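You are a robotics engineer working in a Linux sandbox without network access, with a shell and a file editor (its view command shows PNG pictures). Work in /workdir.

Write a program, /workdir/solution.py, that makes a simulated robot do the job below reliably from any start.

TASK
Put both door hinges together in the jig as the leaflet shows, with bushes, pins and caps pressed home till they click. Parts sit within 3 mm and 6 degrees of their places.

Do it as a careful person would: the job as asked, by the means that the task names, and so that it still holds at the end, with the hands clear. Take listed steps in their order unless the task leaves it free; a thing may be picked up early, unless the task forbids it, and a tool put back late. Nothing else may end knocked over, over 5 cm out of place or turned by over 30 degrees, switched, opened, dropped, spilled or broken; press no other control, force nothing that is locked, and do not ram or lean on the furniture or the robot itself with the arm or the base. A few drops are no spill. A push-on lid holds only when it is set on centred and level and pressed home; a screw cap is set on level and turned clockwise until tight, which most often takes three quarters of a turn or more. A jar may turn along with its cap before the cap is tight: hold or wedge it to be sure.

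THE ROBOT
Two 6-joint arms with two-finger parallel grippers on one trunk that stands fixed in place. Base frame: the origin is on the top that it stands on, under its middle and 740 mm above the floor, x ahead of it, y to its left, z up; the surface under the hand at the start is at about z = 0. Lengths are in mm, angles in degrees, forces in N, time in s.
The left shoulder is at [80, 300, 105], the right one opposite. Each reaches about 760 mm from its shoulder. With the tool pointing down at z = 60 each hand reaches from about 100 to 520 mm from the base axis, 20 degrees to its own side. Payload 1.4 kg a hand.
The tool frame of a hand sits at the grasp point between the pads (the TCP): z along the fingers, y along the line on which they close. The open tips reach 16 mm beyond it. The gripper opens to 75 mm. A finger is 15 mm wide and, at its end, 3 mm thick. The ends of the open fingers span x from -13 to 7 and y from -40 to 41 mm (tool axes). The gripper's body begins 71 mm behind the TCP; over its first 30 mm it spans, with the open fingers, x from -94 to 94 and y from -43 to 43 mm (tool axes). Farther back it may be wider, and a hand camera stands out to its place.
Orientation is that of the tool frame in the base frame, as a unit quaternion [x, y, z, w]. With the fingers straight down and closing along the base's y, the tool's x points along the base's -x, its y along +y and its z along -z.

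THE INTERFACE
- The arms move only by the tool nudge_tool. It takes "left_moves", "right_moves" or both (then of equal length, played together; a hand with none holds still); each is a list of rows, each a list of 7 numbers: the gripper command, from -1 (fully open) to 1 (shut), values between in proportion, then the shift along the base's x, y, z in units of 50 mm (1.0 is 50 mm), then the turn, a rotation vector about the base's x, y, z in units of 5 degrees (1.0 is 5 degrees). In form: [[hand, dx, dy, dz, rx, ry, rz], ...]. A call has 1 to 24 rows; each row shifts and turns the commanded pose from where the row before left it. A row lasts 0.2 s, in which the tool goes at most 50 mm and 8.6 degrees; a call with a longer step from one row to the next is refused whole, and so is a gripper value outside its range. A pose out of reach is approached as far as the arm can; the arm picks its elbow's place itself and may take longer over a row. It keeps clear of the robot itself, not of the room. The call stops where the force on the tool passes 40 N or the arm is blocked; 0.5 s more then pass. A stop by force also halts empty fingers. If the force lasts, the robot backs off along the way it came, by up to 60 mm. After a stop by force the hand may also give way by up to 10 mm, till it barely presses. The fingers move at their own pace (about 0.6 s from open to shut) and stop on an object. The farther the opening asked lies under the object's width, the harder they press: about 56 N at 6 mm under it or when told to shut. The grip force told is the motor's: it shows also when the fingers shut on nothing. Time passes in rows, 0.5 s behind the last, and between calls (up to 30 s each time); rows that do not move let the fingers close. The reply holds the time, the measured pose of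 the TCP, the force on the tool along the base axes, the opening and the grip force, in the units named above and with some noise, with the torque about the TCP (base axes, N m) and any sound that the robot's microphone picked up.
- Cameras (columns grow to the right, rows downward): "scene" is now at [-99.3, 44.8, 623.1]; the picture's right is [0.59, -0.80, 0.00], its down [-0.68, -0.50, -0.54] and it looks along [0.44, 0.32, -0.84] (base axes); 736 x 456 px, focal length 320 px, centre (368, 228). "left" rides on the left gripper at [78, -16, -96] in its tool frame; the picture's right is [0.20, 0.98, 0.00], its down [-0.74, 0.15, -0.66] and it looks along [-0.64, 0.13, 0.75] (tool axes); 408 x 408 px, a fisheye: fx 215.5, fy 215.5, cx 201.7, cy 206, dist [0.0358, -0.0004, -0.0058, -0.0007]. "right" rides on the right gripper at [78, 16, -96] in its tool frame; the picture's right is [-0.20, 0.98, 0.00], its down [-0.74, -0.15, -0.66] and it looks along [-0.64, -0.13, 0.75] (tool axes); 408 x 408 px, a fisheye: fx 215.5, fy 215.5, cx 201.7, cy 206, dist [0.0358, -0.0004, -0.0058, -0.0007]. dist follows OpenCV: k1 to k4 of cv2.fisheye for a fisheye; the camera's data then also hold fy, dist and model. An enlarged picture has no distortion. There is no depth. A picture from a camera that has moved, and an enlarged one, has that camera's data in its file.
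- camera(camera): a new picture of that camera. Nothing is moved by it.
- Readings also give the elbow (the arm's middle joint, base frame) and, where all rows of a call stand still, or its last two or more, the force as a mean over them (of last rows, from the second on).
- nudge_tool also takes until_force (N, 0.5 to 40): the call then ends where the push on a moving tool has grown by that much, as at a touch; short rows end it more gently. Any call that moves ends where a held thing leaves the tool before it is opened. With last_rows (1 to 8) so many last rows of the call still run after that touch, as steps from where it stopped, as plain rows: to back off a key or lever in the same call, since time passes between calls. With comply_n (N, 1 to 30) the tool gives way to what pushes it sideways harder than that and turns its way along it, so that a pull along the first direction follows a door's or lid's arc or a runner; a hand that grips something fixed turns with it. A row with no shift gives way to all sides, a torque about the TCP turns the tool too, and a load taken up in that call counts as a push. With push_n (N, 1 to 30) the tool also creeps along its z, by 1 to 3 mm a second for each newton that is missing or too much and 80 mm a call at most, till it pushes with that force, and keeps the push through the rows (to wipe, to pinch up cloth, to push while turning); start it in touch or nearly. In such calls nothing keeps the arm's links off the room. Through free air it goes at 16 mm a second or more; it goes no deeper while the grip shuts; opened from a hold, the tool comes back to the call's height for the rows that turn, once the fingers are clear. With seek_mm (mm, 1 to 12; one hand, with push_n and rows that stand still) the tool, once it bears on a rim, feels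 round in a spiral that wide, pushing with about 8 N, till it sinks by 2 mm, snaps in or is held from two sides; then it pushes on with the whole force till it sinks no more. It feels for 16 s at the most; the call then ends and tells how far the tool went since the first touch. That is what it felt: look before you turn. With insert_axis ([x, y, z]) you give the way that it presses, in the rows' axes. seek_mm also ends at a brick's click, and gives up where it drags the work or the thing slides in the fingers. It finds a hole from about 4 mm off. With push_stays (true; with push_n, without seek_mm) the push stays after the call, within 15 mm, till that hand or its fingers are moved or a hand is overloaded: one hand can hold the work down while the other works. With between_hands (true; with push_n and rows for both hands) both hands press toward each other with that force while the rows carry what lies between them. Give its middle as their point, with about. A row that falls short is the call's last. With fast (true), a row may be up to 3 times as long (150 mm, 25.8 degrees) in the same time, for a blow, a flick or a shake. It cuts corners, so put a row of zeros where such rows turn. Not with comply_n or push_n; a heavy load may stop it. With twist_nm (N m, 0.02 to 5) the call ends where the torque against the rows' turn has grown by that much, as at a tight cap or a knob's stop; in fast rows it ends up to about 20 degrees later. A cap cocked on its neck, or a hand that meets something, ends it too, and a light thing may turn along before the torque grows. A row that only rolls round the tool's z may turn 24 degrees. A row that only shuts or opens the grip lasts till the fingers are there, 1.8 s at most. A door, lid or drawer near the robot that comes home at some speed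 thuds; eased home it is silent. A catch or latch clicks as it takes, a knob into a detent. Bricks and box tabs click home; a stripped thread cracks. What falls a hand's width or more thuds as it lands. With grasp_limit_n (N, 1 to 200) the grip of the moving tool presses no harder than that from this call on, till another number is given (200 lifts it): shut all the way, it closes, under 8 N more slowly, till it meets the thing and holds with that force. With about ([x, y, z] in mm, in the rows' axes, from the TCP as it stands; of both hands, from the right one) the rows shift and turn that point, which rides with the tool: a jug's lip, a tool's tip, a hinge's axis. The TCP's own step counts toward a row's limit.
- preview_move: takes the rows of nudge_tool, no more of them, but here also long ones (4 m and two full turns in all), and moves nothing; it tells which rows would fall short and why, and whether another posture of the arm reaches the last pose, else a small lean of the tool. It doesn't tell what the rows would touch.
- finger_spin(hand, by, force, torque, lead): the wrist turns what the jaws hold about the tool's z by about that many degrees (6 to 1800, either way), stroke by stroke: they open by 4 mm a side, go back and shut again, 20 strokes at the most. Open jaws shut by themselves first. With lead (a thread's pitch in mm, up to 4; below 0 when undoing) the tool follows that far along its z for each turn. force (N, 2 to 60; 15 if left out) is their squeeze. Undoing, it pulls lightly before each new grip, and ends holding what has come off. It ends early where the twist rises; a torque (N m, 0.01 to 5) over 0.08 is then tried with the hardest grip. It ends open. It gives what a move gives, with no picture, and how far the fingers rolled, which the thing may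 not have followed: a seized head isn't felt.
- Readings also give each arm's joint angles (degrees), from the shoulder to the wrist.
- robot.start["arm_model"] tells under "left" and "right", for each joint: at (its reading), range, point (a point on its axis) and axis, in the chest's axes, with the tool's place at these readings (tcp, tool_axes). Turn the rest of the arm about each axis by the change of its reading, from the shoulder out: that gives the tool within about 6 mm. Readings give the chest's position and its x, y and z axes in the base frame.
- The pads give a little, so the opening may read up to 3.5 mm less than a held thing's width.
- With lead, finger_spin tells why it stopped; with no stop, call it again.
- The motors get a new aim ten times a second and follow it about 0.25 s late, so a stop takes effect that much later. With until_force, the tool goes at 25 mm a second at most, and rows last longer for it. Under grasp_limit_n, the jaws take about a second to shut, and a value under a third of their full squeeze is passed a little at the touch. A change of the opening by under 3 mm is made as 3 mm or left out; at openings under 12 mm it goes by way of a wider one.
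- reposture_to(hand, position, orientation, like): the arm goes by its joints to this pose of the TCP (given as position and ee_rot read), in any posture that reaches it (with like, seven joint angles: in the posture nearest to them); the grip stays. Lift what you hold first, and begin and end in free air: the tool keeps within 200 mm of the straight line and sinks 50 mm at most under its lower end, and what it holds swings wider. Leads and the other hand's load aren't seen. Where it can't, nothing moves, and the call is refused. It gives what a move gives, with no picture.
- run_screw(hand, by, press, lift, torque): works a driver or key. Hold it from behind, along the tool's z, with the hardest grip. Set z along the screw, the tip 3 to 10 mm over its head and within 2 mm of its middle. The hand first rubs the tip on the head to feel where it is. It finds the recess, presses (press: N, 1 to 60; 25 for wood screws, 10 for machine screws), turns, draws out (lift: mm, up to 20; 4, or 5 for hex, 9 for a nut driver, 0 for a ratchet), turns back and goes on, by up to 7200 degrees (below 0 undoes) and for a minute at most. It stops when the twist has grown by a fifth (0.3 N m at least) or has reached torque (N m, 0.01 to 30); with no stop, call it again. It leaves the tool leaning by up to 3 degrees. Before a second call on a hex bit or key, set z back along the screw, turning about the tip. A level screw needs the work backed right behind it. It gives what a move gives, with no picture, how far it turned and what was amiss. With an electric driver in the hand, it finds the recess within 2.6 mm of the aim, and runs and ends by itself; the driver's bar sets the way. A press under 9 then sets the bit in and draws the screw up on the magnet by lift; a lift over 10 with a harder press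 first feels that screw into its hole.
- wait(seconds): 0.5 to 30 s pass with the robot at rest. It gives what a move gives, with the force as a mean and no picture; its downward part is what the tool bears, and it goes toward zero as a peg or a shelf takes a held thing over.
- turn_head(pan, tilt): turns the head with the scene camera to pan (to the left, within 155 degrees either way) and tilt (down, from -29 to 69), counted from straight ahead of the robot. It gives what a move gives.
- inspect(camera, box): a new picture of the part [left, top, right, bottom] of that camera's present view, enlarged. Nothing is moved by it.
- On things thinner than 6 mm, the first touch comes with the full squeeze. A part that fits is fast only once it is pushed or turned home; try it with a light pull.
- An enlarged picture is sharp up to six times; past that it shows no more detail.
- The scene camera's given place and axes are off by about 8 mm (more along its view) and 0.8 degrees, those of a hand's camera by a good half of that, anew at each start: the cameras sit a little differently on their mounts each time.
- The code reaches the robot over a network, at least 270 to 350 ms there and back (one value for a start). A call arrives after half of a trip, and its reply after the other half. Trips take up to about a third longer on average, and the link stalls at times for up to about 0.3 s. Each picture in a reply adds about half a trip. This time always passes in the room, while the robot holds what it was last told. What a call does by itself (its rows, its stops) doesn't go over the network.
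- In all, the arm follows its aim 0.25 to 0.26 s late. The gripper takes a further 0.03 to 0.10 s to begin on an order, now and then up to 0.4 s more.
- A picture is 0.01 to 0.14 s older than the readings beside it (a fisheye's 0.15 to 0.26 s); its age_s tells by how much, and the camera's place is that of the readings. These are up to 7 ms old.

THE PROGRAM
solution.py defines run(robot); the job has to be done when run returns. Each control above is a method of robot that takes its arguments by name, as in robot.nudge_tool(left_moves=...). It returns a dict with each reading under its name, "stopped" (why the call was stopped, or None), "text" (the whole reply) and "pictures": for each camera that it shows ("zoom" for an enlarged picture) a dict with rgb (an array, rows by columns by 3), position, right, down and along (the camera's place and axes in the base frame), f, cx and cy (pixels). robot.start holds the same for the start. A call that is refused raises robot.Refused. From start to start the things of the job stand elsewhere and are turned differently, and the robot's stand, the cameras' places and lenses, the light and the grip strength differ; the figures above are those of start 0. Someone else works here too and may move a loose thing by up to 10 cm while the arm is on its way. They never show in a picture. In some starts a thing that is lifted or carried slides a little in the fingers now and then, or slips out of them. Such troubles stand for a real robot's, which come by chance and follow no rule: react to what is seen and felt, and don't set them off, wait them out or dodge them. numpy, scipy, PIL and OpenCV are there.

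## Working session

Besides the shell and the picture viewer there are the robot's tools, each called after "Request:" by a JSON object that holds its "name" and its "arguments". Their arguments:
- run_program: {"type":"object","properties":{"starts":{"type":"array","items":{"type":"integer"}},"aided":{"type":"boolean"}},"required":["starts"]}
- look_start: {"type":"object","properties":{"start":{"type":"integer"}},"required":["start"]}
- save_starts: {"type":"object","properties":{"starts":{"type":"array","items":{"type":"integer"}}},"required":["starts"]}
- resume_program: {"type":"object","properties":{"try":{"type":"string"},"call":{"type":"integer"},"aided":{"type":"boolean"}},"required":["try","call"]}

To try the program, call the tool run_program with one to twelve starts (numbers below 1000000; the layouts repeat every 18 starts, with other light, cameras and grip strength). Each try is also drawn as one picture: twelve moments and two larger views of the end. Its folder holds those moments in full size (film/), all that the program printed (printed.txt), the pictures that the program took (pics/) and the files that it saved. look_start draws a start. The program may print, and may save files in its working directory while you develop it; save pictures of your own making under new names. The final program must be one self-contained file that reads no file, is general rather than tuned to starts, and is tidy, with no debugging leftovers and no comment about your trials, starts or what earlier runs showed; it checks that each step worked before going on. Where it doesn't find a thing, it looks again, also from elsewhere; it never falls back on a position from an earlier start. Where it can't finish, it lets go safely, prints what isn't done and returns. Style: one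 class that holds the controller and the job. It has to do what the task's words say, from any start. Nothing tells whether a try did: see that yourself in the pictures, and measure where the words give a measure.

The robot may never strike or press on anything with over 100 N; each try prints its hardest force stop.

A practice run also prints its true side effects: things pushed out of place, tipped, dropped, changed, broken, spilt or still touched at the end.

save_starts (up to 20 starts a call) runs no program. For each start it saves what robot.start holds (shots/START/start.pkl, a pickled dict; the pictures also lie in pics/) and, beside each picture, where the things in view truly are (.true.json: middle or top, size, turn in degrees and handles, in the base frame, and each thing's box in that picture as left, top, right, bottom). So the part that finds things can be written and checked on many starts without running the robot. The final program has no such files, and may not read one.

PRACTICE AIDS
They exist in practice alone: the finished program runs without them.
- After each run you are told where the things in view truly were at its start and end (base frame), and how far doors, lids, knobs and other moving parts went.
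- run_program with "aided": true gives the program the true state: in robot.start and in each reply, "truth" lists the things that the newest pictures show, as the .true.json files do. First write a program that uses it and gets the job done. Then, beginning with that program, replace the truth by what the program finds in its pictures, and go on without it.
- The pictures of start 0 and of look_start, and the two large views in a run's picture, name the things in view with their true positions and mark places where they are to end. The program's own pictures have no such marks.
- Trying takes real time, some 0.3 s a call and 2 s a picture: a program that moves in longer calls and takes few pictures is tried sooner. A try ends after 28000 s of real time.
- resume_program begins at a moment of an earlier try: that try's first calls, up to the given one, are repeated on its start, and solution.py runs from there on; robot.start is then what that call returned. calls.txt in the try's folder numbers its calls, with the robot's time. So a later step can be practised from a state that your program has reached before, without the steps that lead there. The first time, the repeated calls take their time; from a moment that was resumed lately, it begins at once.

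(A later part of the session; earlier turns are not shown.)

```bash
cd /workdir && cat src/44_job.py
```

```text
    # --------------------------------------------------------------- the job
    def park(self, hand):
        arm = self.arms[hand]
        for _ in range(3):
            if not arm.parked:
                try:
                    self.go(hand, forward(hand, arm.rest))
                    arm.parked = True
                except RuntimeError:
                    self.choose_rest(hand)
        if not arm.parked:
            raise RuntimeError(f"the {hand} arm doesn't get out of the way")

    def take_turn(self, hand):
        """Clear the other arm away. A hand's first turn begins with looks at its fingers and at the jig, which show its errors."""
        self.park(OTHER[hand])
        arm, self.active = self.arms[hand], hand
        arm.parked = False
        if arm.known:
            return
        arm.known, arm.opening = True, 40.0
        tools = np.vstack([self.stances(apply(self.pose("jig"), (x, 20, 0)), (125,)) for x in (-60, 0, 60)])
        costs, postures = self.costs(hand, tools[:, None], 40), backward(hand, tools)
        fingers_seen = False
        for _ in range(3):
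            if costs.min() < np.inf:
                self.go(hand, tools[costs.argmin()])
            if not fingers_seen:
                self.grip(hand, 40)
                fingers_seen = self.look(hand, hand, 10)
            if costs.min() < np.inf:
                self.observe(self.picture(hand, apply(self.pose("jig"), corners((-100, -55, 12), (100, 80, 35)))), "jig")
                costs += 12 * np.exp(-(norm(postures - postures[costs.argmin()]) / 70) ** 2)

    def host(self, name):
        """The thing that takes the part."""
        host = STEPS[kind_of(name)].host
        return host if host == "jig" else f"{host} {name.split()[1]}"

    def seat(self, name):
        """Where the part belongs, level and facing the way the jig does."""
        jig, place = self.pose("jig"), STEPS[kind_of(name)].seat
        if kind_of(name) in ROUND:
            return frame(apply(self.pose(self.host(name)), place), jig[:3, :3])
        return jig @ frame(place + X * STATIONS[int(name.split()[1])])

    def off_seat(self, name):
        """How far the part is from its seat, along the jig's axes, and by what angle."""
        off = inv(self.seat(name)) @ self.pose(name)
        return off[:3, 3], tilt_of(off) if kind_of(name) in ROUND else norm(rotvec(off))

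    def has_clicked(self, name):
        return STEPS[kind_of(name)].proud > 0 and self.clicks > self.nodes[name].clicks

    def is_placed(self, name):
        """Whether the part sits in its seat, or over it where it has yet to be pressed. A body comes down with its fork."""
        shift, angle = self.off_seat(name)
        if self.has_clicked(name):
            return norm(shift) < 7
        if kind_of(name) == "body" and name.replace("body", "fork") in self.riders(name):
            return norm(shift[:2]) < 4 and shift[2] < 9 and angle < 10
        return norm(shift[:2]) < 2.2 and -2 < shift[2] < 2 + STEPS[kind_of(name)].proud and angle < 5

    def has_entered(self, name):
        """Whether the part is so far into or onto its host that lifting it might lift that too."""
        shift, angle = self.off_seat(name)
        if kind_of(name) == "fork":
            return norm(self.pose(name, self.host(name))[:3, 3]) < 26 and shift[2] < 10 and angle < 25
        return kind_of(name) == "pin" and norm(shift[:2]) < 3 and shift[2] < 32

    def foot_room(self, name, stop):
        """How far the part keeps from the arms' feet at that stop on its way in."""
        y, z, _ = STEPS[kind_of(name)].stops[stop]
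        return foot_gap(apply(self.seat(name) @ frame((0, y, z)), self.model(name).dots)).min()

    def pick(self, name, aside):
        """Choose a hand and a grip that serve for the seat as well, or else for a place to regrip at, and take the part up."""
        kind, pose = kind_of(name), self.pose(name)
        for steep in (False, True):
            grips = grips_of(kind, steep)
            here = {hand: self.grip_costs(hand, name, grips, self.way_up(name, pose), 14) + self.snags(name, grips) for hand in SIDE}
            plan = self.best_carry(grips, here, {hand: self.grip_costs(hand, name, grips, self.way_in(name), 7) for hand in SIDE})
            if plan.cost < DEAR and not aside:
                break
        else:
            plan.cost += aside * FAR
            plan = plan if self.has_entered(name) else min(plan, self.relay(name, grips, here), key=lambda option: option.cost)
        if plan.cost >= FAR:
            self.lose(name, "can't be taken where it seems to lie")
        hand, arm = plan.hand, self.arms[plan.hand]
        self.trail("pick", name, hand, plan.cost, plan.width, rotvec(plan.grip @ DOWN4))
        if not arm.known:
            return self.take_turn(hand)
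        self.take_turn(hand)
        arm.opening = plan.width + 14
        self.go(hand, backed(self.pose(name) @ plan.grip, self.way_up(name, pose)[1][2, 3] - pose[2, 3]))
        self.loosen(name, (1, 1, 0.2, 0.3, 0.3, 1))
        turns = kind not in ROUND or tilt_of(pose) > 20
        if not self.look(hand, name, 22, (8, 8, 1 + 7 * (tilt_of(pose) > 20), 2, 2, 10 * turns)):
            self.lose(name, "isn't where it was")
        if self.room(hand, backward(hand, self.pose(name) @ plan.grip)[None], arm.opening, skip=name).min() < -3:
            raise RuntimeError(f"no room to take the {name} that way")
        self.line(hand, backed(self.pose(name) @ plan.grip, 17), 15)
        view = self.picture(hand, self.bounds(name, 6))
        self.observe(view, hand)
        if not self.observe(view, name, (3, 3, 3, 3, 3, 3 * turns)):
            self.lose(name, "isn't where it was")
        self.settle(hand, self.pose(name) @ plan.grip, 1.2)
        self.grip(hand, 0)
        arm.width = self.state[hand + "_gripper_width"]
        self.trail("gripped", arm.width, twist(plan.grip @ self.pose(name, hand)))
        if not max(plan.width - 4, plan.width / 2) < arm.width < plan.width + 2:
            self.grip(hand, max(arm.width, plan.width) + 12)
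            self.loosen(name, (5, 5, 1, 2, 2, 8))
            raise RuntimeError(f"the grip on the {name} failed")
        self.take_hold(hand, name, plan.grip)
        arm.aside, arm.place, self.nodes[name].misses = plan.place is not None, plan.place, []
        if kind == "fork" and self.has_entered(name):
            return self.slide_home(hand, name)
        self.line(hand, shifted(self.pose(hand), 22 * Z), 6)
        self.lift(hand, max(20, FLOOR - self.bounds(name)[:, 2].min()))

    def take_hold(self, hand, name, grip):
        """Note that the part is in the hand: the pads have centred it between them and squared it up."""
        self.arms[hand].load = name
        self.hand_over(name, hand)
        square = FAR if kind_of(name) in ROUND else 0.3
        self.loosen(name, (0.5, 5, 0.4, 5, 1, 5 * (square < 1)), frame(PAD))
        self.assume(name, hand, inv(grip), (FAR, 0.25, FAR, 0.6, FAR, square), apply(grip, PAD))

    def watch_load(self, view, name):
        """Observe the part in the hand, allowing for its having slid or swung between the pads."""
        self.loosen(name, 0.15 * SLIDE, frame(PAD))
        return any(self.observe(view, name, doubt * SLIDE, frame(PAD)) for doubt in (4, 10))

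    def watch_seat(self, hand, name):
        """Look at the held part and at what is to take it."""
        around = apply(self.seat(name), corners((-25, -25, 0), (25, 25, STEPS[kind_of(name)].entry)))
        view = self.picture(hand, np.vstack([self.bounds(name, 4), around]))
        host = self.host(name)
        self.observe(view, "jig")
        if host != "jig" and not any(self.observe(view, host, doubt) for doubt in (None, (2, 2, 2, 2, 2, 2))):
            self.trail("!! unseen", host, self.nodes[host].absences)
            if self.nodes[host].absences > 2:
                self.lose(host, "has left its seat")
        seen = 0 or \
        self.watch_load(view, name)
        if not seen:  # DEV
            self.trail("!! unseen", name)
        self.trail("off seat", *self.off_seat(name), "in hand", twist(self.pose(name, hand) @ DOWN4))

    def deliver(self, hand, name):
        """Take the held part to its seat or, where this grip doesn't allow that, to a place where it can be taken anew."""
        self.watch_load(self.picture(hand, self.bounds(name, 10)), name)
        self.trail("deliver", name)
        turns = np.array([flat(0, 0, 0, yaw) for yaw in range(0, 360 if kind_of(name) in ROUND else 1, 10)])
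        count = np.ones(len(turns))
        grips = SimpleNamespace(pose=turns @ self.pose(hand, name), width=self.arms[hand].width * count, dislike=0 * count, family=0 * count.astype(int))
        costs = self.grip_costs(hand, name, grips, self.way_in(name), 7)
        if costs.min() < np.inf and not self.arms[hand].aside:
            return self.install(hand, name, turns[costs.argmin()])
        planned, self.arms[hand].place = self.arms[hand].place, None
        for gap in (0, 7, 14, 21):  # the fingertips may stand out under the part
            place = self.relay(name, grips, {hand: 0 * count}, planned, gap).place
            if place is not None:
                break
        else:
            self.arms[hand].aside = False
            raise RuntimeError(f"no place to put the {name} down")
        way = self.way_up(name, place)
        goal = place @ grips.pose[self.grip_costs(hand, name, grips, way, 10).argmin()]
        self.go(hand, shifted(goal, way[1][:3, 3] - place[:3, 3]))
        self.line(hand, shifted(goal, 8 * Z))
        self.line(hand, shifted(goal, -2.5 * Z), 3, push=0)
        self.release(hand, None)
        self.loosen(name, (2, 2, 2, 3, 3, 3))
        self.assume(name, None, shifted(place, -Z * apply(place, self.model(name).dots)[:, 2].min()), (FAR, FAR, 0.3, 0.3, 0.3, FAR))

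    def feed(self, hand, goal, way, give, short):
        """Push the held part along the way to the tool's goal, and work it in with small circles where it catches.

        Tells whether it got there, or no more than so much short of it."""
        beyond = shifted(goal, give * way)
        self.line(hand, beyond, 2.5, push=0)
        u = unit(np.cross(way, (1, 1, 1) - way * sum(way)))
        for radius in (1.2, 2.4, 3.6, 0):
            lag = (goal[:3, 3] - self.pose(hand)[:3, 3]) @ way
            self.trail("feed", radius, "lag %.1f" % lag, self.pose(hand)[:3, 3] - goal[:3, 3], self.state[hand + "_ft_force"])
            if lag < short or not radius:
                return lag < short
            circle = [radius * rot(way * angle) @ u for angle in range(0, 450, 45)] + [np.zeros(3)]
            self.follow(hand, backward(hand, np.array([shifted(beyond, step) for step in circle])), push=0)

    def install(self, hand, name, turn):
        """Line the held part up over its seat, feed it in and let go. Each time it catches, the aim is spread a little wider."""
        step, node = STEPS[kind_of(name)], self.nodes[name]

        def tool_for(y, z):
            spread = rot(Z * 137 * node.tries) @ X * min(0.7 * np.sqrt(node.tries), 2) * (node.tries % 3 > 1) * (z >= step.stops[0][1])
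            return self.seat(name) @ frame(spread * (1, kind_of(name) != "fork", 0) + (0, y, z)) @ turn @ self.pose(hand, name)

        start = step.stops[0][0]
        self.go(hand, tool_for(start, step.hover))
        self.watch_seat(hand, name)
        for _ in range(4):
            for _ in range(3):
                self.settle(hand, tool_for(start, step.entry + 3), 0.7)
                self.watch_seat(hand, name)
                if norm((tool_for(start, step.entry + 3) - self.pose(hand))[:2, 3]) < 0.8:
                    break
            node.clicks = self.clicks
            last = (start, step.entry + 3)
            for y, z, short in step.stops:
                way = self.seat(name)[:3, :3] @ unit(np.r_[0, y - last[0], z - last[1]])
                if not self.feed(hand, tool_for(y, z), way, step.give, short + 0.1 * min(node.tries, 8)):
                    break
                last = (y, z)
            else:
                if kind_of(name) not in ROUND:
                    self.watch_seat(hand, name)
                if kind_of(name) in ROUND or norm(self.off_seat(name)[0][:2]) < 4.5 and self.off_seat(name)[1] < 6:
                    self.release(hand, self.host(name))
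                    return self.settle_in(hand, name)
            node.tries += 1
            if self.has_entered(name) and (kind_of(name) == "pin" or last != step.stops[0][:2] and self.off_seat(name)[0][1] > -4):
                break
            self.line(hand, shifted(self.pose(hand), self.seat(name)[:3, 1] * min(start - self.off_seat(name)[0][1], 0) * (start < 0)), 5)
            self.line(hand, tool_for(start, step.entry + 4), 5)
        self.arms[hand].aside = node.tries % 12 >= 8 and not self.riders(name)[1:]
        raise RuntimeError(f"the {name} doesn't go in")

    def slide_home(self, hand, name):
        """Bring a held fork that is on its knuckle already down between the rails and up to its stop."""
        self.watch_seat(hand, name)
        shift, seat = self.off_seat(name)[0], self.seat(name)
        self.line(hand, seat @ frame(shift.clip((0, -FAR, 0), (0, -2, FAR))) @ self.pose(hand, name), 2.5, push=0)
        for place, way in (((0, min(shift[1], -2), 0), -Z), ((0, 0, 0), seat[:3, 1])):
            self.feed(hand, seat @ frame(place) @ self.pose(hand, name), way, 2.5, 1.2)
        self.release(hand, self.host(name))
        for part in (self.host(name), name):
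            self.settle_in(hand, part)

    def release(self, hand, parent):
        """Ease off, open the fingers and draw them up."""
        self.follow(hand, [self.true_joints(hand)], push=0)
        self.let_go(hand, parent)
        self.grip(hand, self.arms[hand].width + 8)
        self.lift(hand, 24)

    def settle_in(self, hand, name):
        """See where the part that was let go has come to rest."""
        step, host = STEPS[kind_of(name)], self.host(name)
        snaps = step.proud > 0 and not self.has_clicked(name)
        rest = inv(self.pose(host)) @ shifted(self.seat(name), Z * step.rest * snaps)
        self.declare(name, host, rest, (0.8, 0.8, 0.2 + 3 * snaps, 0.2 + 1.5 * snaps, 0.2 + 1.5 * snaps, 1.5 * (kind_of(name) not in ROUND)))
        if not self.inspect(hand, name) and not self.has_clicked(name):
            self.lose(name, "isn't in its seat")

    def inspect(self, hand, name):
        """Look at a part in the jig, at first close to its seat and then more widely. Tells whether it was found."""
        view = self.picture(hand, self.bounds(name, 14))
        for thing in dict.fromkeys(("jig", self.host(name))):
            self.observe(view, thing)
        doubt = np.array([3, 3, 5, 6, 6, 5 * (kind_of(name) not in ROUND)])
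        found = any(self.observe(view, name, times * doubt) for times in (1, 2.5))
        self.trail("rests", name, found, *self.off_seat(name))
        return found

    def press(self, name):
        """Press the part with the fingertips, harder and harder, till it clicks."""
        step, model = STEPS[kind_of(name)], self.model(name)
        axes = np.array([pointing(yaw, pitch) for yaw in range(0, 360, 10) for pitch in range(-35, 46, 5)])
        tips = np.c_[-0.6 - 6.9 * np.clip(axes[:, 2, 0] / 0.15, -1, 1), np.zeros(len(axes)), np.full(len(axes), 16)]
        tools = np.array([frame(model.high[2] * Z - R @ tip, R) for R, tip in zip(axes, tips)])
        way = np.array([shifted(self.seat(name), Z * z) for z in (0, step.proud + 10)])
        costs = {hand: self.costs(hand, way @ tools[:, None], step.tips, name) + 25 * axes[:, 2, 0] ** 2
                 + norm((backward(hand, way[1] @ tools) - self.true_joints(hand)) * JOINT_WEIGHT) / 10 for hand in SIDE}
        hand = min(SIDE, key=lambda hand: costs[hand].min())
        if costs[hand].min() == np.inf:
            raise RuntimeError(f"no way to press the {name}")
        tool = tools[costs[hand].argmin()]
        self.take_turn(hand)
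        moved = norm((backward(hand, way[1] @ tool) - self.true_joints(hand)) * JOINT_WEIGHT)
        self.arms[hand].opening = step.tips
        self.go(hand, way[1] @ tool)
        if moved > 15:
            self.inspect(hand, name)
        shift = self.off_seat(name)[0] * (0.5, 0.5, 1)
        touch = self.seat(name) @ frame(shift) @ tool
        self.settle(hand, shifted(touch, 3.5 * Z), 1.0)
        self.line(hand, touch, 2.5, push=3)
        force = 10.0
        for _ in range(16):
            if self.has_clicked(name) or self.state[hand + "_ft_force"][2] > 32:
                break
            touch[2, 3] = min(touch[2, 3], self.pose(hand)[2, 3])
            self.follow(hand, [backward(hand, touch)] * 3, push=force)
            self.trail("press", int(force), self.pose(hand)[:3, 3] - (self.seat(name) @ tool)[:3, 3], self.state[hand + "_ft_force"], self.state.get("heard"))
            force += 7 if force < 24 else 4 * (force < 28 or touch[2, 3] - self.pose(hand)[2, 3] < 2)
        touch[2, 3] = self.pose(hand)[2, 3]
        self.follow(hand, [backward(hand, touch)] * 2, push=0)
        self.lift(hand, 22)
        if self.has_clicked(name):
            return self.settle_in(hand, name)
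        self.loosen(name, (0.3, 0.3, step.proud / 2, 1, 1, 0))
        self.inspect(hand, name)

    def recover(self):
        """After trouble, get the working hand clear of what is under it. A part that has entered its host stays there."""
        hand = self.active
        if hand:
            name = self.arms[hand].load
            if name and self.has_entered(name):
                self.release(hand, self.host(name))
                self.loosen(name, (1, 1, 2, 1, 1, 1))
                self.inspect(hand, name)
            self.lift(hand, float(np.clip(FLOOR + 20 - self.pose(hand)[2, 3], 0, 60)))

    def fit(self, name, aside=False):
        """Do whatever the part needs next until it is in its place or, with aside, out of the jig."""
        trouble, last, presses, host = None, "too many tries", 0, self.host(name)
        self.nodes[name].clicks = self.clicks
        for _ in range(30):
            if host != "jig" and (self.is_lost(host) or norm(self.off_seat(host)[0]) > 10):
                self.set_down()
                self.fit(host)
            try:
                if trouble:
                    trouble = None
                    self.recover()
                holder = next((hand for hand, arm in self.arms.items() if arm.load == name), None)
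                if holder:
                    self.deliver(holder, name)
                elif self.is_lost(name):
                    if not self.find_again(name):
                        last = "it can't be found"
                        break
                elif aside and not self.top_at(self.middle(name)):
                    return
                elif aside or not self.is_placed(name):
                    self.pick(name, aside)
                elif STEPS[kind_of(name)].proud and not self.has_clicked(name):
                    if presses == 6:
                        last = "it doesn't click"
                        break
                    self.press(name)
                    presses += 1
                else:
                    return
            except (RuntimeError, self.robot.Refused) as error:
                trouble = last = error
                self.trail("!!", name, error)
        raise RuntimeError(last)

    def swap_stations(self):
        """From now on the leaves and bushes meant for one station are meant for the other."""
        swap = {f"{kind} {i}": f"{kind} {1 - i}" for kind in ("body", "bush", "fork") for i in (0, 1)}
        self.nodes = {swap.get(name, name): node for name, node in self.nodes.items()}
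        for node in self.nodes.values():
            node.parent = swap.get(node.parent, node.parent)

    def lift_across(self, station):
        """Where an arm's foot bars the fork's slide, put the fork on at the other station and let the two bodies change places."""
        other = 1 - station
        self.fit(f"fork {other}")
        self.hand_over(f"fork {other}", f"body {other}")
        self.fit(f"body {station}", aside=True)
        self.swap_stations()
        self.fit(f"body {station}")
        self.loosen(f"fork {station}", (1, 3, 1, 2, 1, 2))
        self.inspect(self.active, f"fork {station}")
        self.fit(f"fork {station}")
        self.fit(f"body {other}")

    def set_down(self):
        """Put whatever a hand holds on a free spot of the bench, or failing that straight down, and get clear of it."""
        for attempt in range(5):
            with suppress(RuntimeError, self.robot.Refused):
                self.recover()
                for hand, arm in self.arms.items():
                    if arm.load and attempt < 3:
                        arm.aside = True
                        self.deliver(hand, arm.load)
                    elif arm.load:
                        lowest = apply(self.pose(arm.load), self.model(arm.load).dots)[:, 2].min()
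                        self.ask("nudge_tool", until_force=12, **{hand + "_moves": [[1, 0, 0, -lowest / 1000, 0, 0, 0]] * 20})
                        arm.aim = self.reading(hand)
                        self.release(hand, None)
                return

    def assemble(self):
        """Work through the leaflet. A hinge that can't be finished is left as far as it got."""
        for name in PARTS:
            station = name.split()[1]
            try:
                if name == "fork 0" and not self.undone:
                    for barred in (0, 1):
                        if self.foot_room(f"fork {barred}", 0) < 3 and self.foot_room(f"fork {barred}", -1) > SEAT_ROOM:
                            self.lift_across(barred)
                if any(part.endswith(station) and (self.is_lost(part) or not self.is_placed(part)) for part in self.undone):
                    raise RuntimeError("a step before it isn't done")
                if kind_of(name) == "fork" and self.foot_room(name, -1) <= SEAT_ROOM:
                    raise RuntimeError("the block that an arm stands on takes up its seat")
                self.fit(name)
                self.trail("DONE", name, self.state["clock"])
            except (RuntimeError, self.robot.Refused) as error:
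                self.undone[name] = error
                self.trail("FAILED", name, error)
                self.set_down()

    def review(self):
        """Look once more at each finished hinge, and note the parts that have left their places."""
        for station in (0, 1):
            if f"cap {station}" not in self.undone:
                for view in self.hand_views(self.middle(f"fork {station}"), 1):
                    view = self.picture(view.source, np.vstack([self.bounds(f"{kind} {station}", 10) for kind in STEPS]))
                    self.observe(view, "jig")
                    for name in (f"{kind} {station}" for kind in ("body", "fork", "roller", "cap")):
                        found = self.observe(view, name, (3, 3, 1, 1, 1, 4 * (kind_of(name) not in ROUND)))
                        shift, angle = self.off_seat(name)
                        self.trail("review", name, found, shift, angle)
                        if not found or norm(shift) > 3 or angle > 6:
                            self.undone[name] = "it isn't seen in its place at the end"

    def work(self):
        """Do the job, leave the hands clear of it, and tell what isn't done."""
        try:
            self.survey()
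            for hand in SIDE:
                self.choose_rest(hand)
            self.assemble()
            self.review()
        except (RuntimeError, ValueError, self.robot.Refused) as error:
            self.undone["the job"] = error
        self.set_down()
        for hand in SIDE:
            with suppress(RuntimeError, self.robot.Refused):
                self.park(hand)
        print("\n".join(f"Not done: {name}: {why}" for name, why in self.undone.items()) or "Both hinges are put together.")
```

```bash
cd /workdir && cat src/00_head.py src/40_core.py src/41_look.py src/50_run.py; cat dev/xcore.py dev/x5.py dev/rec.py
```

```text
"""Assemble two door hinges in their jig."""
import re
from contextlib import suppress
from functools import lru_cache
from itertools import product
from types import SimpleNamespace

import cv2
import numpy as np
from scipy.sparse.csgraph import dijkstra
from scipy.spatial import ConvexHull
from scipy.spatial.distance import cdist
from scipy.spatial.transform import Rotation
class HingeAssembly:
    """Keeps a running estimate of the robot and the parts, moves the arms, and works through the leaflet."""

    def __init__(self, robot):
        self.robot = robot
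        self.state = robot.start
        self.nodes = {}
        self.cov = np.zeros((0, 0))
        self.head = self.read_pose(robot.start["pictures"]["scene"])
        self.declare("scene camera", "head", np.eye(4), (5, 5, 8, 0.6, 0.6, 0.6))
        self.gains = {camera: white_balance(picture["rgb"]) for camera, picture in robot.start["pictures"].items()}
        self.arms = {}
        for hand in SIDE:
            tool = self.reading(hand)
            joints = backward(hand, tool)
            self.arms[hand] = SimpleNamespace(aim=tool, joints=joints, lag=np.zeros(6), bias=np.zeros(6), opening=75.0, load=None,
                                              width=0.0, aside=False, place=None, rest=joints, parked=True, known=False, barred=[], pathless=0, steady=FAR)
            for kind, sigma in ERRORS.items():
                self.declare(f"{hand} {kind}", None, np.zeros(6), sigma)
            self.declare(hand + " camera", hand, MOUNT[hand], (3.5, 3.5, 6, 0.35, 0.35, 0.35))
        self.wall = self.active = self.sighting = None
        self.bench = np.zeros(GRID.shape[:2], np.float32)
        self.chance = np.random.default_rng(0)
        self.clicks = 0
        self.undone = {}

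    # ---------------------------------------------------------- the estimate
    def declare(self, name, parent, value, sigma):
        """Start the estimate of a pose in its parent's frame (or of six joint errors) afresh."""
        if name not in self.nodes:
            self.nodes[name] = SimpleNamespace(slot=slice(len(self.cov), len(self.cov) + 6), misses=[], tries=0, clicks=0)
            self.cov = np.pad(self.cov, (0, 6))
        node = self.nodes[name]
        node.parent, node.value, node.lost, node.absences = parent, value, False, 0
        self.cov[node.slot] = self.cov[:, node.slot] = 0
        self.loosen(name, sigma)

    def spread_of(self, name, sigma, about=None):
        """The covariance of a doubt along a pose's own axes, or along those of a frame given in its parent's."""
        A = np.eye(6) if about is None else carry(inv(self.nodes[name].value) @ about)
        return A @ (np.diag(np.square(sigma)) if np.ndim(sigma) == 1 else sigma) @ A.T

    def loosen(self, name, sigma, about=None):
        slot = self.nodes[name].slot
        self.cov[slot, slot] += self.spread_of(name, sigma, about)

    def joint_errors(self, hand, joints):
        return sum(share * self.nodes[f"{hand} {kind}"].value for kind, share in error_shares(joints).items()) + wrist_sag(hand, joints)

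    def true_joints(self, hand):
        arm = self.arms[hand]
        return arm.joints + self.joint_errors(hand, arm.joints) - arm.lag

    def trace(self, name):
        """The pose in the base frame, and how it depends on everything that is estimated."""
        J = np.zeros((6, len(self.cov)))
        if name in (None, "head"):
            return (self.head if name else np.eye(4)), J
        if name in SIDE:
            frames = chain(name, self.true_joints(name))
            axes = joint_axes(frames)
            for kind, share in error_shares(self.arms[name].joints).items():
                J[:, self.nodes[f"{name} {kind}"].slot] = share * axes
            return frames[-1], J
        node = self.nodes[name]
        T, J = self.trace(node.parent)
        T = T @ node.value
        J[:, node.slot] += carry(T)
        return T, J

    def pose(self, name, within=None):
        return inv(self.trace(within)[0]) @ self.trace(name)[0]

    def relation(self, name, within):
        (T, J), (W, K) = self.trace(name), self.trace(within)
        return inv(W) @ T, carry(inv(T)) @ (J - K)

    def learn(self, J, spread, step, information):
        """Pass a correction of one relative pose on to everything that it depends on."""
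        gain = self.cov @ J.T @ np.linalg.inv(spread)
        self.cov -= gain @ (spread - np.linalg.inv(np.linalg.inv(spread) + information)) @ gain.T
        self.cov = (self.cov + self.cov.T) / 2
        change = gain @ step
        for node in self.nodes.values():
            node.value = node.value + change[node.slot] if node.value.ndim == 1 else node.value @ screw(change[node.slot])

    def assume(self, name, within, pose, sigma, point=(0, 0, 0)):
        """Learn that the thing has this pose within another, to sigma along the other's axes at a point of the thing."""
        now, J = self.relation(name, within)
        spread = J @ self.cov @ J.T + 1e-4 * np.eye(6)
        A = carry(inv(frame(apply(now, point))) @ now)
        information = A.T @ np.diag(1 / np.square(sigma, dtype=float)) @ A
        self.learn(J, spread, np.linalg.solve(np.linalg.inv(spread) + information, information @ twist(inv(now) @ pose)), information)

    def hand_over(self, name, parent):
        """From now on the thing moves with another parent."""
        node = self.nodes[name]
        node.value, J = self.relation(name, parent)
        node.parent = parent
        A = np.eye(len(self.cov))
        A[node.slot] = J
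        self.cov = A @ self.cov @ A.T

    def is_lost(self, name):
        return name in self.nodes and (self.nodes[name].lost or self.is_lost(self.nodes[name].parent))

    def riders(self, carrier):
        """All that moves with the carrier."""
        return [rider for name in self.things() if self.nodes[name].parent == carrier for rider in [name] + self.riders(name)]

    def things(self):
        return [name for name in self.nodes if kind_of(name) in SHAPES and not self.is_lost(name)]

    def model(self, name):
        if name in SIDE:
            return finger_shape(round(self.state[name + "_gripper_width"], 1))
        return SHAPES[kind_of(name)]

    def loaded(self, name):
        """The shape of a thing together with the parts that have been put into or onto it."""
        parts = [part for part in PARTS if part in self.nodes and self.nodes[part].parent == name == self.host(part)]
        return group(self.model(name), [(self.model(part), self.pose(part, name)[:3, 3]) for part in parts])

    def middle(self, name):
        return apply(self.pose(name), self.model(name).middle)

    def bounds(self, name, margin=0.0):
        model = self.model(name)
        low, high = ((-25, model.low[1] + 12, -20), (10, model.high[1] - 12, 16)) if name in SIDE else (model.low, model.high)
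        return apply(self.pose(name), corners(np.subtract(low, margin), np.add(high, margin)))

    def trail(self, *what):
        pass
    # --------------------------------------------------------------- looking
    @staticmethod
    def read_pose(picture):
        u, _, v = np.linalg.svd(np.array([picture["right"], picture["down"], picture["along"]], float).T)
        return frame(picture["position"], u @ v)

    def picture(self, camera, points=None):
        """A picture of that camera, enlarged as far as it still takes in the points."""
        lens = self.robot.start["pictures"][camera]
        middle = np.array(lens["rgb"].shape[1::-1]) / 2
        half = middle * (0.8 if camera in SIDE else 1)
        if points is not None:
            P = apply(inv(self.pose(camera + " camera")), points)
            angle = np.arctan2(norm(P[:, :2]), P[:, 2]).clip(0, 1.2)
            radius = angle * (1 + lens["dist"][0] * angle ** 2) if camera in SIDE else np.tan(angle)
            uv = np.clip((lens["cx"], lens["cy"]) + lens["f"] * radius[:, None] * unit(P[:, :2]), middle - half, middle + half)
            small = middle * max((np.ptp(uv, axis=0) / middle).max() / 2, 0.18)
            middle, half = np.clip((uv.min(0) + uv.max(0)) / 2, middle - half + small, middle + half - small), small
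        picture = self.ask("inspect", camera=camera, box=[int(v) for v in np.r_[middle - half, middle + half]])["pictures"]["zoom"]
        if camera not in SIDE:
            self.head = self.read_pose(picture)
        rgb = cv2.GaussianBlur(np.float32(picture["rgb"]) * self.gains[camera], (0, 0), 0.8)
        view = view_of(rgb, float(picture["f"]), np.array([picture["cx"], picture["cy"]]) - 0.5, np.full(rgb.shape[:2], FAR, np.float32))
        if points is not None and view.f > 5.5 * norm(P.mean(0)):
            view = shrunk(view, 5 * norm(P.mean(0)) / view.f)
        view.source, view.camera = camera, camera + " camera"
        self.shade(view)
        return view

    def shade(self, view):
        """Mark where the robot itself shows in the picture."""
        balls = [np.c_[np.linspace(*POLE[:2], 60), np.full(60, POLE[2])]]
        for hand, arm in self.arms.items():
            own = arm_balls(hand, arm.opening)
            own = own[own[:, 0] < (2 if hand == view.source else 7)]
            balls.append(np.c_[place_balls(chain(hand, self.true_joints(hand)), own), own[:, 4]])
        balls = np.vstack(balls)
        P = apply(inv(self.pose(view.camera)), balls[:, :3])
        for k in np.argsort(-P[:, 2]):
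            if P[k, 2] > max(2 * balls[k, 3], 0.4 * norm(P[k])):
                rays = unit(P[k]) + balls[k, 3] / norm(P[k]) * GLOBE
                cv2.fillConvexPoly(view.depth, cv2.convexHull(project(view, 1000 * rays).astype(np.int32)), float(P[k, 2]))

    def screens(self, view, name):
        """The things that may hide this one in the picture, with their poses in the camera's frame."""
        names = self.things() + [view.source] * (view.source in SIDE)
        return [(self.model(n), self.pose(n, view.camera)) for n in names if n != name]

    def observe(self, view, name, doubt=None, about=None):
        """Find the thing in the picture near where it is expected, and learn from it. Tells whether it was found.

        A doubt says how far it may have moved meanwhile; that is believed only where it fits the picture clearly better."""
        prior, J = self.relation(name, view.camera)
        model, kind, best = self.model(name), kind_of(name), None
        ray = inv(prior)[:3, 3] - model.middle
        spread = J @ self.cov @ J.T + 0.01 * np.eye(6)
        spread[:3, :3] += np.outer(ray, ray) * (0.002 if name == "jig" else 0.025 if kind in ROUND else 0.006) ** 2
        least, efforts = (0.6, (1, 6)) if name in SIDE else (0.54, (1, 3)) if name == "jig" else (0.45 if kind in LOOKS else 0.5, (1,))
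        for more in [np.zeros((6, 6))] + ([] if doubt is None else [self.spread_of(name, doubt, about)]):
            fit = locate(view, model, prior, spread + more, self.screens(view, name), efforts)
            fit.step, fit.more = twist(inv(prior) @ fit.pose), more
            surprise = fit.step @ np.linalg.solve(spread + more, fit.step)
            allowed = 150 if fit.found > 0.7 and fit.count > 200 else 60 if doubt is None else 30
            if fit.found >= least - 0.06 * (kind == "body" and fit.count > 220) and fit.count >= 15 and surprise < allowed:
                best = fit if not best or fit.support > 1.12 * best.support and fit.found > best.found + 5 / fit.count else best
            if not more.any() or best is None or best is fit:  # DEV
                self.trail("observe", view, name, prior, fit, surprise)
        if name in self.nodes:
            self.nodes[name].absences = 0 if best else self.nodes[name].absences + (fit.count > 60 and fit.found < 0.35)
        if best:
            if best.more.any():
                self.loosen(name, best.more)
            self.learn(J, spread + best.more, best.step, best.information)
        return bool(best)

    def look(self, hand, name, margin, doubt=None):
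        """Take a picture of the thing and observe it. Tells whether it was found."""
        return self.observe(self.picture(hand, self.bounds(name, margin)), name, doubt)

    # ------------------------------------------------------------- searching
    def from_above(self, view, image, height):
        """The image as a map of the bench at that height."""
        P = apply(inv(self.pose(view.camera)), GRID + height * Z)
        uv = np.where(P[..., 2:] > 30, project(view, P), -9).astype(np.float32)
        return cv2.remap(np.float32(image), uv[..., 0], uv[..., 1], cv2.INTER_LINEAR)

    def spots(self, view, name, near):
        """Places where something of the thing's colour and size lies that nothing known accounts for, the likeliest first."""
        kind, model = kind_of(name), self.model(name)
        known = cv2.dilate(np.uint8(view.depth < FAR), np.ones((3, 3) if near is None else (19, 19)))
        ground, nests = np.zeros_like(known), np.zeros_like(known)
        tops = [SHAPES["jig"], SHAPES["board"]] * (near is not None) + [FEET] * (kind in LOOKS)
        for other, at in self.screens(view, name) + [(FEET, inv(self.pose(view.camera)))]:
            mask = ground if any(other is top for top in tops) else known
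            mask |= silhouette(view, other.solids, at)
            nests |= silhouette(view, [piece for piece in other.solids if piece.look == "yellow"], at)
        known, bench, grey = cv2.dilate(known, np.ones((3, 3))), likeness(view.rgb, "bench"), view.rgb.mean(2) + 1
        if kind in LOOKS:
            own = likeness(view.rgb, LOOKS[kind]) * (1 - 0.75 * (kind == "bush") * cv2.dilate(nests, np.ones((5, 5))))
        else:
            darker = ramp(1 - grey / cv2.dilate(grey, np.ones((31, 31))), 0.15, 0.4)
            own = np.where(ground, darker, 1) * (1 - bench) * (1 - (kind != "board") * likeness(view.rgb, "brass"))
        layers = np.dstack([own * (1 - known), np.maximum(bench, ground) * (1 - known), 1 - known])
        own, around, shown = np.moveaxis(self.from_above(view, layers, min(model.middle[2], 22)), -1, 0)
        narrow, wide = (lambda image, share=share: cv2.GaussianBlur(image, (0, 0), share * model.size / CELL) for share in (0.18, 0.5))
        score = (narrow(own) - wide(own)) * ramp(wide(around) / (wide(shown) + 1e-6), 0.25, 0.55)
        peaks = (score > 0.06) & (score == cv2.dilate(score, np.ones((7, 7))))
        places, eye = GRID[peaks] + min(model.middle[2], 22) * Z, self.pose(view.camera)[:3, 3]
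        for place in places[:len(places) * (near is not None)]:
            raised = {top: place + (eye - place) * top / (eye[2] - place[2]) for top in (BOARD_TOP, PLATE_TOP)}
            place[:] = next((spot for top, spot in raised.items() if self.top_at(spot) == top), place)
        doubt = 1 if near is None else 1 + (norm(places[:, :2] - near[:2]) / 120) ** 2
        by_place, by_looks = (np.argsort(np.argsort(-value)) for value in (score[peaks] / doubt, score[peaks]))
        return places[np.argsort(np.minimum(by_place, by_looks + 1.5))]
< truncated lines 261-265 >
...     and (np.abs(apply(inv(self.pose(name)), spot)[:2]) < self.model(name).high[:2] + margin).all()]
        return max(tops, default=0.0)

    def recognise(self, view, name, model, poses, reach, least, lean=1.0):
        """Search the picture for the thing near these poses, and take note of it where it is found.

        Straight edges are everywhere, so a bare leaf has to show its holes too, unless it has just been sighted there."""
        camera, others = self.pose(view.camera), self.screens(view, name)
        fit = search(view, camera, model, poses, reach, others, lean)
        if lean > 1 and fit.found > 0.45:  # it may be propped up, and a leaf looks much the same from either side
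            centre = frame(model.dots.mean(0))
            poses = [camera @ fit.pose @ centre @ frame(R=rot(turn) @ rot(Y * flip)) @ inv(centre)
                     for turn in self.chance.normal(0, 12, (200, 3)) for flip in (0, 180)]
            fit = max(fit, search(view, camera, model, poses, reach / 2, others, lean), key=worth)
        self.trail("observe", view, name, fit.pose, fit, -1)
        shown = fit.count / max(len(outline(whole_view(view), model, fit.pose).P), 1)
        middle = apply(camera @ fit.pose, model.middle)
        expected = self.sighting is not None and norm(middle - self.sighting) < 30
        bare = kind_of(name) in ("body", "fork") and len(model.P) == len(self.model(name).P)
        least += 0.4 * max(0.75 - shown, 0) + 0.7 * max(0.6 - fit.holes, 0) * (bare and not expected)
        twins = [other for other in self.things() if other != name and kind_of(other) == kind_of(name)]
        if fit.found < least or fit.count < 40 or any(norm(self.middle(twin) - middle) < 0.4 * model.size for twin in twins):
            return False
        if min(norm(middle - apply(pose, model.middle)) for pose in poses) > 2 * reach + 10:
            return False
        ray = inv(fit.pose)[:3, 3] - model.middle
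        self.declare(name, view.camera, fit.pose, np.zeros(6))
        self.loosen(name, np.diag([4, 4, 4, 9, 9, 9]) + np.outer(*[np.r_[0.04 * ray, 0, 0, 0]] * 2), fit.pose @ frame(model.middle))
        self.hand_over(name, None)
        if lean == 1:
            at = self.pose(name)
            rest = max(poses, key=lambda pose: pose[2, :3] @ at[2, :3])
            level = flat(0, 0, 0, yaw_of(at @ inv(rest))) @ rest
            level[:2, 3] += (apply(at, model.middle) - apply(level, model.middle))[:2]
            self.assume(name, None, level, (FAR, FAR, 0.2, 0.1, 0.1, FAR), model.middle)
        return True

    def seek(self, view, name, near, tried):
        """Take a closer look at the places in the picture where the thing may be. Tells whether it was found.

        A part that is lost may have fallen over, and on the jig or at an edge it may lean any way."""
        kind, model = kind_of(name), self.loaded(name)
        if kind == "leaflet":
            return self.seek_leaflet(view)
        if kind == "board":
            model = group(model, [(SHAPES[part], np.array([x, y, z])) for part, (x, z) in BOARD.items() for y in (-40, 40)])
        misses = self.nodes[name].misses if near is not None else []
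        fresh = [spot for spot in self.spots(view, name, near) if all(norm(spot - other) > 25 for other in tried.setdefault(kind, []))
                 and sum(norm((spot - miss)[:2]) < 25 for miss in misses) < 3]
        for spot in fresh[:4 if near is None else 5]:
            tried[kind].append(spot)
            close = self.picture(view.source, spot + corners(*np.outer((-0.62, 0.62), (1, 1, 0.4)) * (model.size + 20)))
            floor = self.top_at(spot) if near is not None else 0.0
            uneven = near is not None and (floor == PLATE_TOP or self.top_at(spot, model.size / 3) != self.top_at(spot, -model.size / 3))
            nearby = norm(spot - self.pose(view.camera)[:3, 3]) < (1.5 if near is None else 2.5) * model.size
            places = [spot] + [spot + rot(Z * turn) @ X * 0.17 * model.size for turn in range(0, 360 * nearby, 60)]
            poses = [flat(*place[:2], floor, yaw) @ rest for rest in rests(kind)[:1 if near is None else None]
                     for yaw in range(0, 1 if kind in ROUND and abs(rest[2, 2]) > 0.9 else 360, 10) for place in places]
            if uneven:
                leans = self.chance.normal(0, 8, (len(poses), 3)) * (1, 1, 0)
                poses += [frame(spot + 5 * Z, rot(lean)) @ shifted(pose, -spot) for pose, lean in zip(poses, leans)]
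            if self.recognise(close, name, model, poses, 0.3 * model.size, 0.56, 12.0 if uneven else 1.0):
                if kind == "board":
                    self.take_stock(close)
                return True
        return False

    def seek_leaflet(self, view):
        """The leaflet stands behind the jig, with its back to the wall."""
        if "jig" not in self.things():
            return False
        jig = self.pose("jig")
        poses = [jig @ flat(x, 345, 0, yaw) for x in (-100, 0, 100) for yaw in (-12, -6, 0, 6, 12)]
        if not self.recognise(view, "leaflet", SHAPES["leaflet"], poses, 70, 0.5):
            return False
        self.wall = np.r_[-jig[:3, 1], (self.bounds("leaflet") @ jig[:3, 1]).max()]
        return True

    def take_stock(self, view):
        """Put the small parts at their places on the board, each first one at the place that is seen to hold it more surely."""
        board = self.pose("board", view.camera)
        for kind, (x, z) in BOARD.items():
            places = [frame((x, y, z)) for y in (-40, 40)]
            fits = [refine(view, SHAPES[kind], board @ at, board @ at, (3, 3, 2, 1, 1, 1), [(SHAPES["board"], board)]) for at in places]
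            for station, k in enumerate(np.argsort([-fit.found if fit.count > 10 else -0.5 for fit in fits])):
                self.declare(f"{kind} {station}", "board", places[k], (2, 2, 0.3, 0.5, 0.5, 0.01))

    def head_views(self, pans):
        for pan in pans:
            self.ask("turn_head", pan=float(np.clip(pan, -150, 150)), tilt=64.0)
            self.loosen("scene camera", (0.5, 0.5, 0.5, 0.1, 0.1, 0.1))
            view = self.picture("scene")
            self.bench = np.maximum(self.bench, self.from_above(view, likeness(view.rgb, "bench"), 0))
            yield view

    def hand_views(self, near, count, name=None):
        """Pictures from a hand over one part of the bench after another, the nearest to the place first."""
        places = GRID[::30, ::30][cv2.GaussianBlur(self.bench, (0, 0), 10)[::30, ::30] > 0.15]
        for place in [near] + sorted(places, key=lambda place: norm(place - near))[1:count]:
            tools = self.stances(place, (130,))
            costs = {hand: self.costs(hand, tools[:, None], 75) + 20 * hides(hand, tools, place) + 3 * (hand != self.active)
                     + self.chance.uniform(0, 1.5, len(tools)) for hand in SIDE}
            hand = min(SIDE, key=lambda hand: costs[hand].min())
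            if costs[hand].min() < np.inf:
                with suppress(RuntimeError):
                    self.take_turn(hand)
                    self.arms[hand].opening = 75.0
                    self.go(hand, tools[costs[hand].argmin()])
                if name:
                    self.nodes[name].lost = True
                yield self.picture(hand)

    def overviews(self, near):
        """Pictures in which to search: from the working hand, from the head, and then from the hands moved about."""
        if self.active:
            self.grip(self.active, 75 if self.pose(self.active)[2, 3] > FLOOR + 15 else self.arms[self.active].opening)
            yield self.picture(self.active)
        pan = self.robot.start["head pan, tilt"][0] if near is None else np.degrees(np.arctan2(near[1], max(near[0], 0) + 150))
        yield from self.head_views(pan + np.array([0, -45, 45]))
        if self.wall is not None:
            yield from self.hand_views(self.middle("jig") if near is None else near, 5)
            for hand in SIDE:
                self.park(hand)
        yield from self.head_views(pan + np.array([-20, 20, -100, 100]))
        if self.wall is not None:
            yield from self.hand_views(self.middle("jig") if near is None else near, 16)

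    def survey(self):
        """Look from one place after another until the jig, the leaflet, the board and the leaves are found."""
        names = ["jig", "leaflet", "board", "fork 0", "fork 1", "body 0", "body 1"]
        for view in self.overviews(None):
            tried = {}
            names = [name for name in names if not self.seek(view, name, None, tried)]
            if not names:
                return
        raise RuntimeError("can't find the " + " and the ".join(names))

    def seek_in_nest(self, name):
        """A leaf that is lost over a seat has mostly dropped into it, with all that it carried. Tells whether it is seen there."""
        model, self.sighting = self.loaded(name), None
        for seat in [self.seat(f"{kind_of(name)} {station}") for station in (0, 1) if kind_of(name) not in ROUND]:
            if norm((apply(seat, model.middle) - self.nodes[name].misses[-1])[:2]) < 40:
                for view in self.hand_views(seat[:3, 3], 1, name):
                    close = self.picture(view.source, apply(seat, corners(model.P.min(0) - 15, model.P.max(0) + 15)))
                    self.observe(close, "jig")
                    return self.recognise(close, name, model, [seat], 10, 0.56, 3.0)
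        return False

    def find_again(self, name):
        """Search for a lost part around where it was first missed, and tell whether it was found.

        What is seen from afar has to pass a close look too."""
        node = self.nodes[name]
        if self.seek_in_nest(name):
            return True
        for rider in [other for other in self.nodes if self.nodes[other].parent == name and kind_of(other) == "fork"]:
            with suppress(RuntimeError):
                self.lose(rider, "has come off")
        for view in self.overviews(node.misses[0]):
            self.trail("seek", name)
            self.sighting = None
            if self.seek(view, name, node.misses[0], {}):
                self.sighting = self.middle(name)
                if view.source in SIDE and norm((self.sighting - self.pose(view.source)[:3, 3])[:2]) < 90:
                    return True
                if all(self.seek(close, name, self.sighting, {}) for close in self.hand_views(self.sighting, 1, name)):
                    return True
                node.misses.append(self.sighting)
        return False

def run(robot):
    HingeAssembly(robot).work()

class Abort(BaseException): pass
class Dev(HingeAssembly):
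    errors=0
    def trail(s,what,*a):
        if what=='observe':
            view,name,prior,fit,surprise=a
            print('   #%d see %-9s found %.2f n %3d holes %.2f surprise %4.1f'%(len(s.robot.log)-1,name,fit.found,fit.count,fit.holes,surprise),twist(inv(prior)@fit.pose) if surprise>=0 else (s.pose(view.camera)@fit.pose)[:3,3])
            s.robot.note('observe',name,prior,fit.pose,fit.found,{n:s.pose(n,view.camera) for n in s.things()+list(SIDE)},s.state[view.source+'_gripper_width'] if view.source in SIDE else 0,view.camera)
        else: print('#%d'%(len(s.robot.log)-1),what,*a)
        if what in('DONE','FAILED'): s.errors=0
        if what in('pick','seek','deliver') or what.startswith('!!'):
            import zlib,pickle
            s.robot.note('state',zlib.compress(pickle.dumps({**{k:v for k,v in vars(s).items() if k not in('robot','undone')},'bench':np.uint8(s.bench*255),'state':{k:v for k,v in s.state.items() if k!='pictures'}})))
        if what.startswith('!!'):
            s.errors+=1
            if s.errors>=globals().get('PATIENCE',5): raise RuntimeError('patience %s'%(a,))
class Dropper(Dev):
    """opens the fingers once for each chosen part somewhere on its way"""
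    def send(s,hand,aims,check=False):
        arm=s.arms[hand]; name=arm.load
        if check and name in s.todrop and not arm.aside and len(aims)>5:
            s.todrop.remove(name); k=int(s.rng.uniform(.05,1)**1.5*(len(aims)-3))+1
            if k>1: super().send(hand,aims[:k-1],check)
            rows=[]; last=arm.aim
            for j,aim in enumerate(aims[k-1:k+2]):
                rows.append([float(v) for v in np.r_[1-(arm.width+14)/37.5,np.clip((aim-last)[:3,3]/50,-.55,.55),np.clip(rotvec(aim@inv(last))/5,-.95,.95)]])
                last=frame(last[:3,3]+50*np.array(rows[-1][1:4]),rot(5*np.array(rows[-1][4:]))@last[:3,:3])
            s.ask('nudge_tool',**{hand+'_moves':rows}); arm.aim=last; s.trail('DROPPED',name,s.middle(name))
            return super().send(hand,[arm.aim])
        return super().send(hand,aims,check)
WATCHDOG=2400; PATIENCE=10
def main(robot):
    d=Dev(robot)
    try: d.work()
    except (RuntimeError,Abort) as e: print('!! GAVE UP',repr(e)); _tb.print_exc(file=__import__('sys').stdout)
    print('!! undone',{k:str(v) for k,v in d.undone.items() if 'before' not in str(v)})


# ---------------------------------------------------------------- DEV ONLY
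import pickle as _pickle, time as _time, traceback as _tb
np.set_printoptions(precision=2, suppress=True, linewidth=200)
class Rec:
    def __init__(s, robot):
        s._r = robot; s.start = robot.start; s.Refused = robot.Refused; s.log = [('start', {}, s._strip(robot.start))]; s.notes = []
    def _strip(s, r):
        d = {k: v for k, v in r.items() if k != 'pictures'}
        d['pictures'] = {c: {k: v for k, v in p.items() if k != 'rgb'} for c, p in r.get('pictures', {}).items()}
        return d
    def __getattr__(s, name):
        f = getattr(s._r, name)
        def call(**k):
            try:
                r = f(**k)
            except s.Refused as e:
                s.log.append((name, k, {'refused': str(e)})); raise
            s.log.append((name, k, s._strip(r))); return r
        return call
    def note(s, *a): s.notes.append((len(s.log) - 1,) + a)
    def save(s): _pickle.dump((s.log, s.notes), open('log.pkl', 'wb'))
def run(robot):
    import signal, threading, os, sys
    r = Rec(robot); limit = globals().get('WATCHDOG', 420)
    def bark(*a): raise KeyboardInterrupt('watchdog')
    def kill(): print('WATCHDOG KILL'); sys.stdout.flush(); r.save(); os._exit(1)
    t = threading.Timer(limit + 40, kill); t.daemon = True; t.start()
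    try: signal.signal(signal.SIGALRM, bark); signal.alarm(limit)
    except Exception as e: print('no alarm', e)
    t0 = _time.time(); real_out = sys.stdout; sys.stdout = open('log.txt', 'w', buffering=1)
    try: main(r)
    except BaseException: print('!!', _tb.format_exc()); print(_tb.format_exc()[-150:], file=real_out)
    finally:
        try: signal.alarm(0)
        except Exception: pass
        t.cancel(); r.save(); sys.stdout.close(); sys.stdout = real_out; print(''.join(l[:160] for l in open('log.txt') if l.startswith('!!'))[-900:], end=''); print('real %.0f s, cpu %.0f s, %d calls' % (_time.time() - t0, _time.process_time(), len(r.log)))
```

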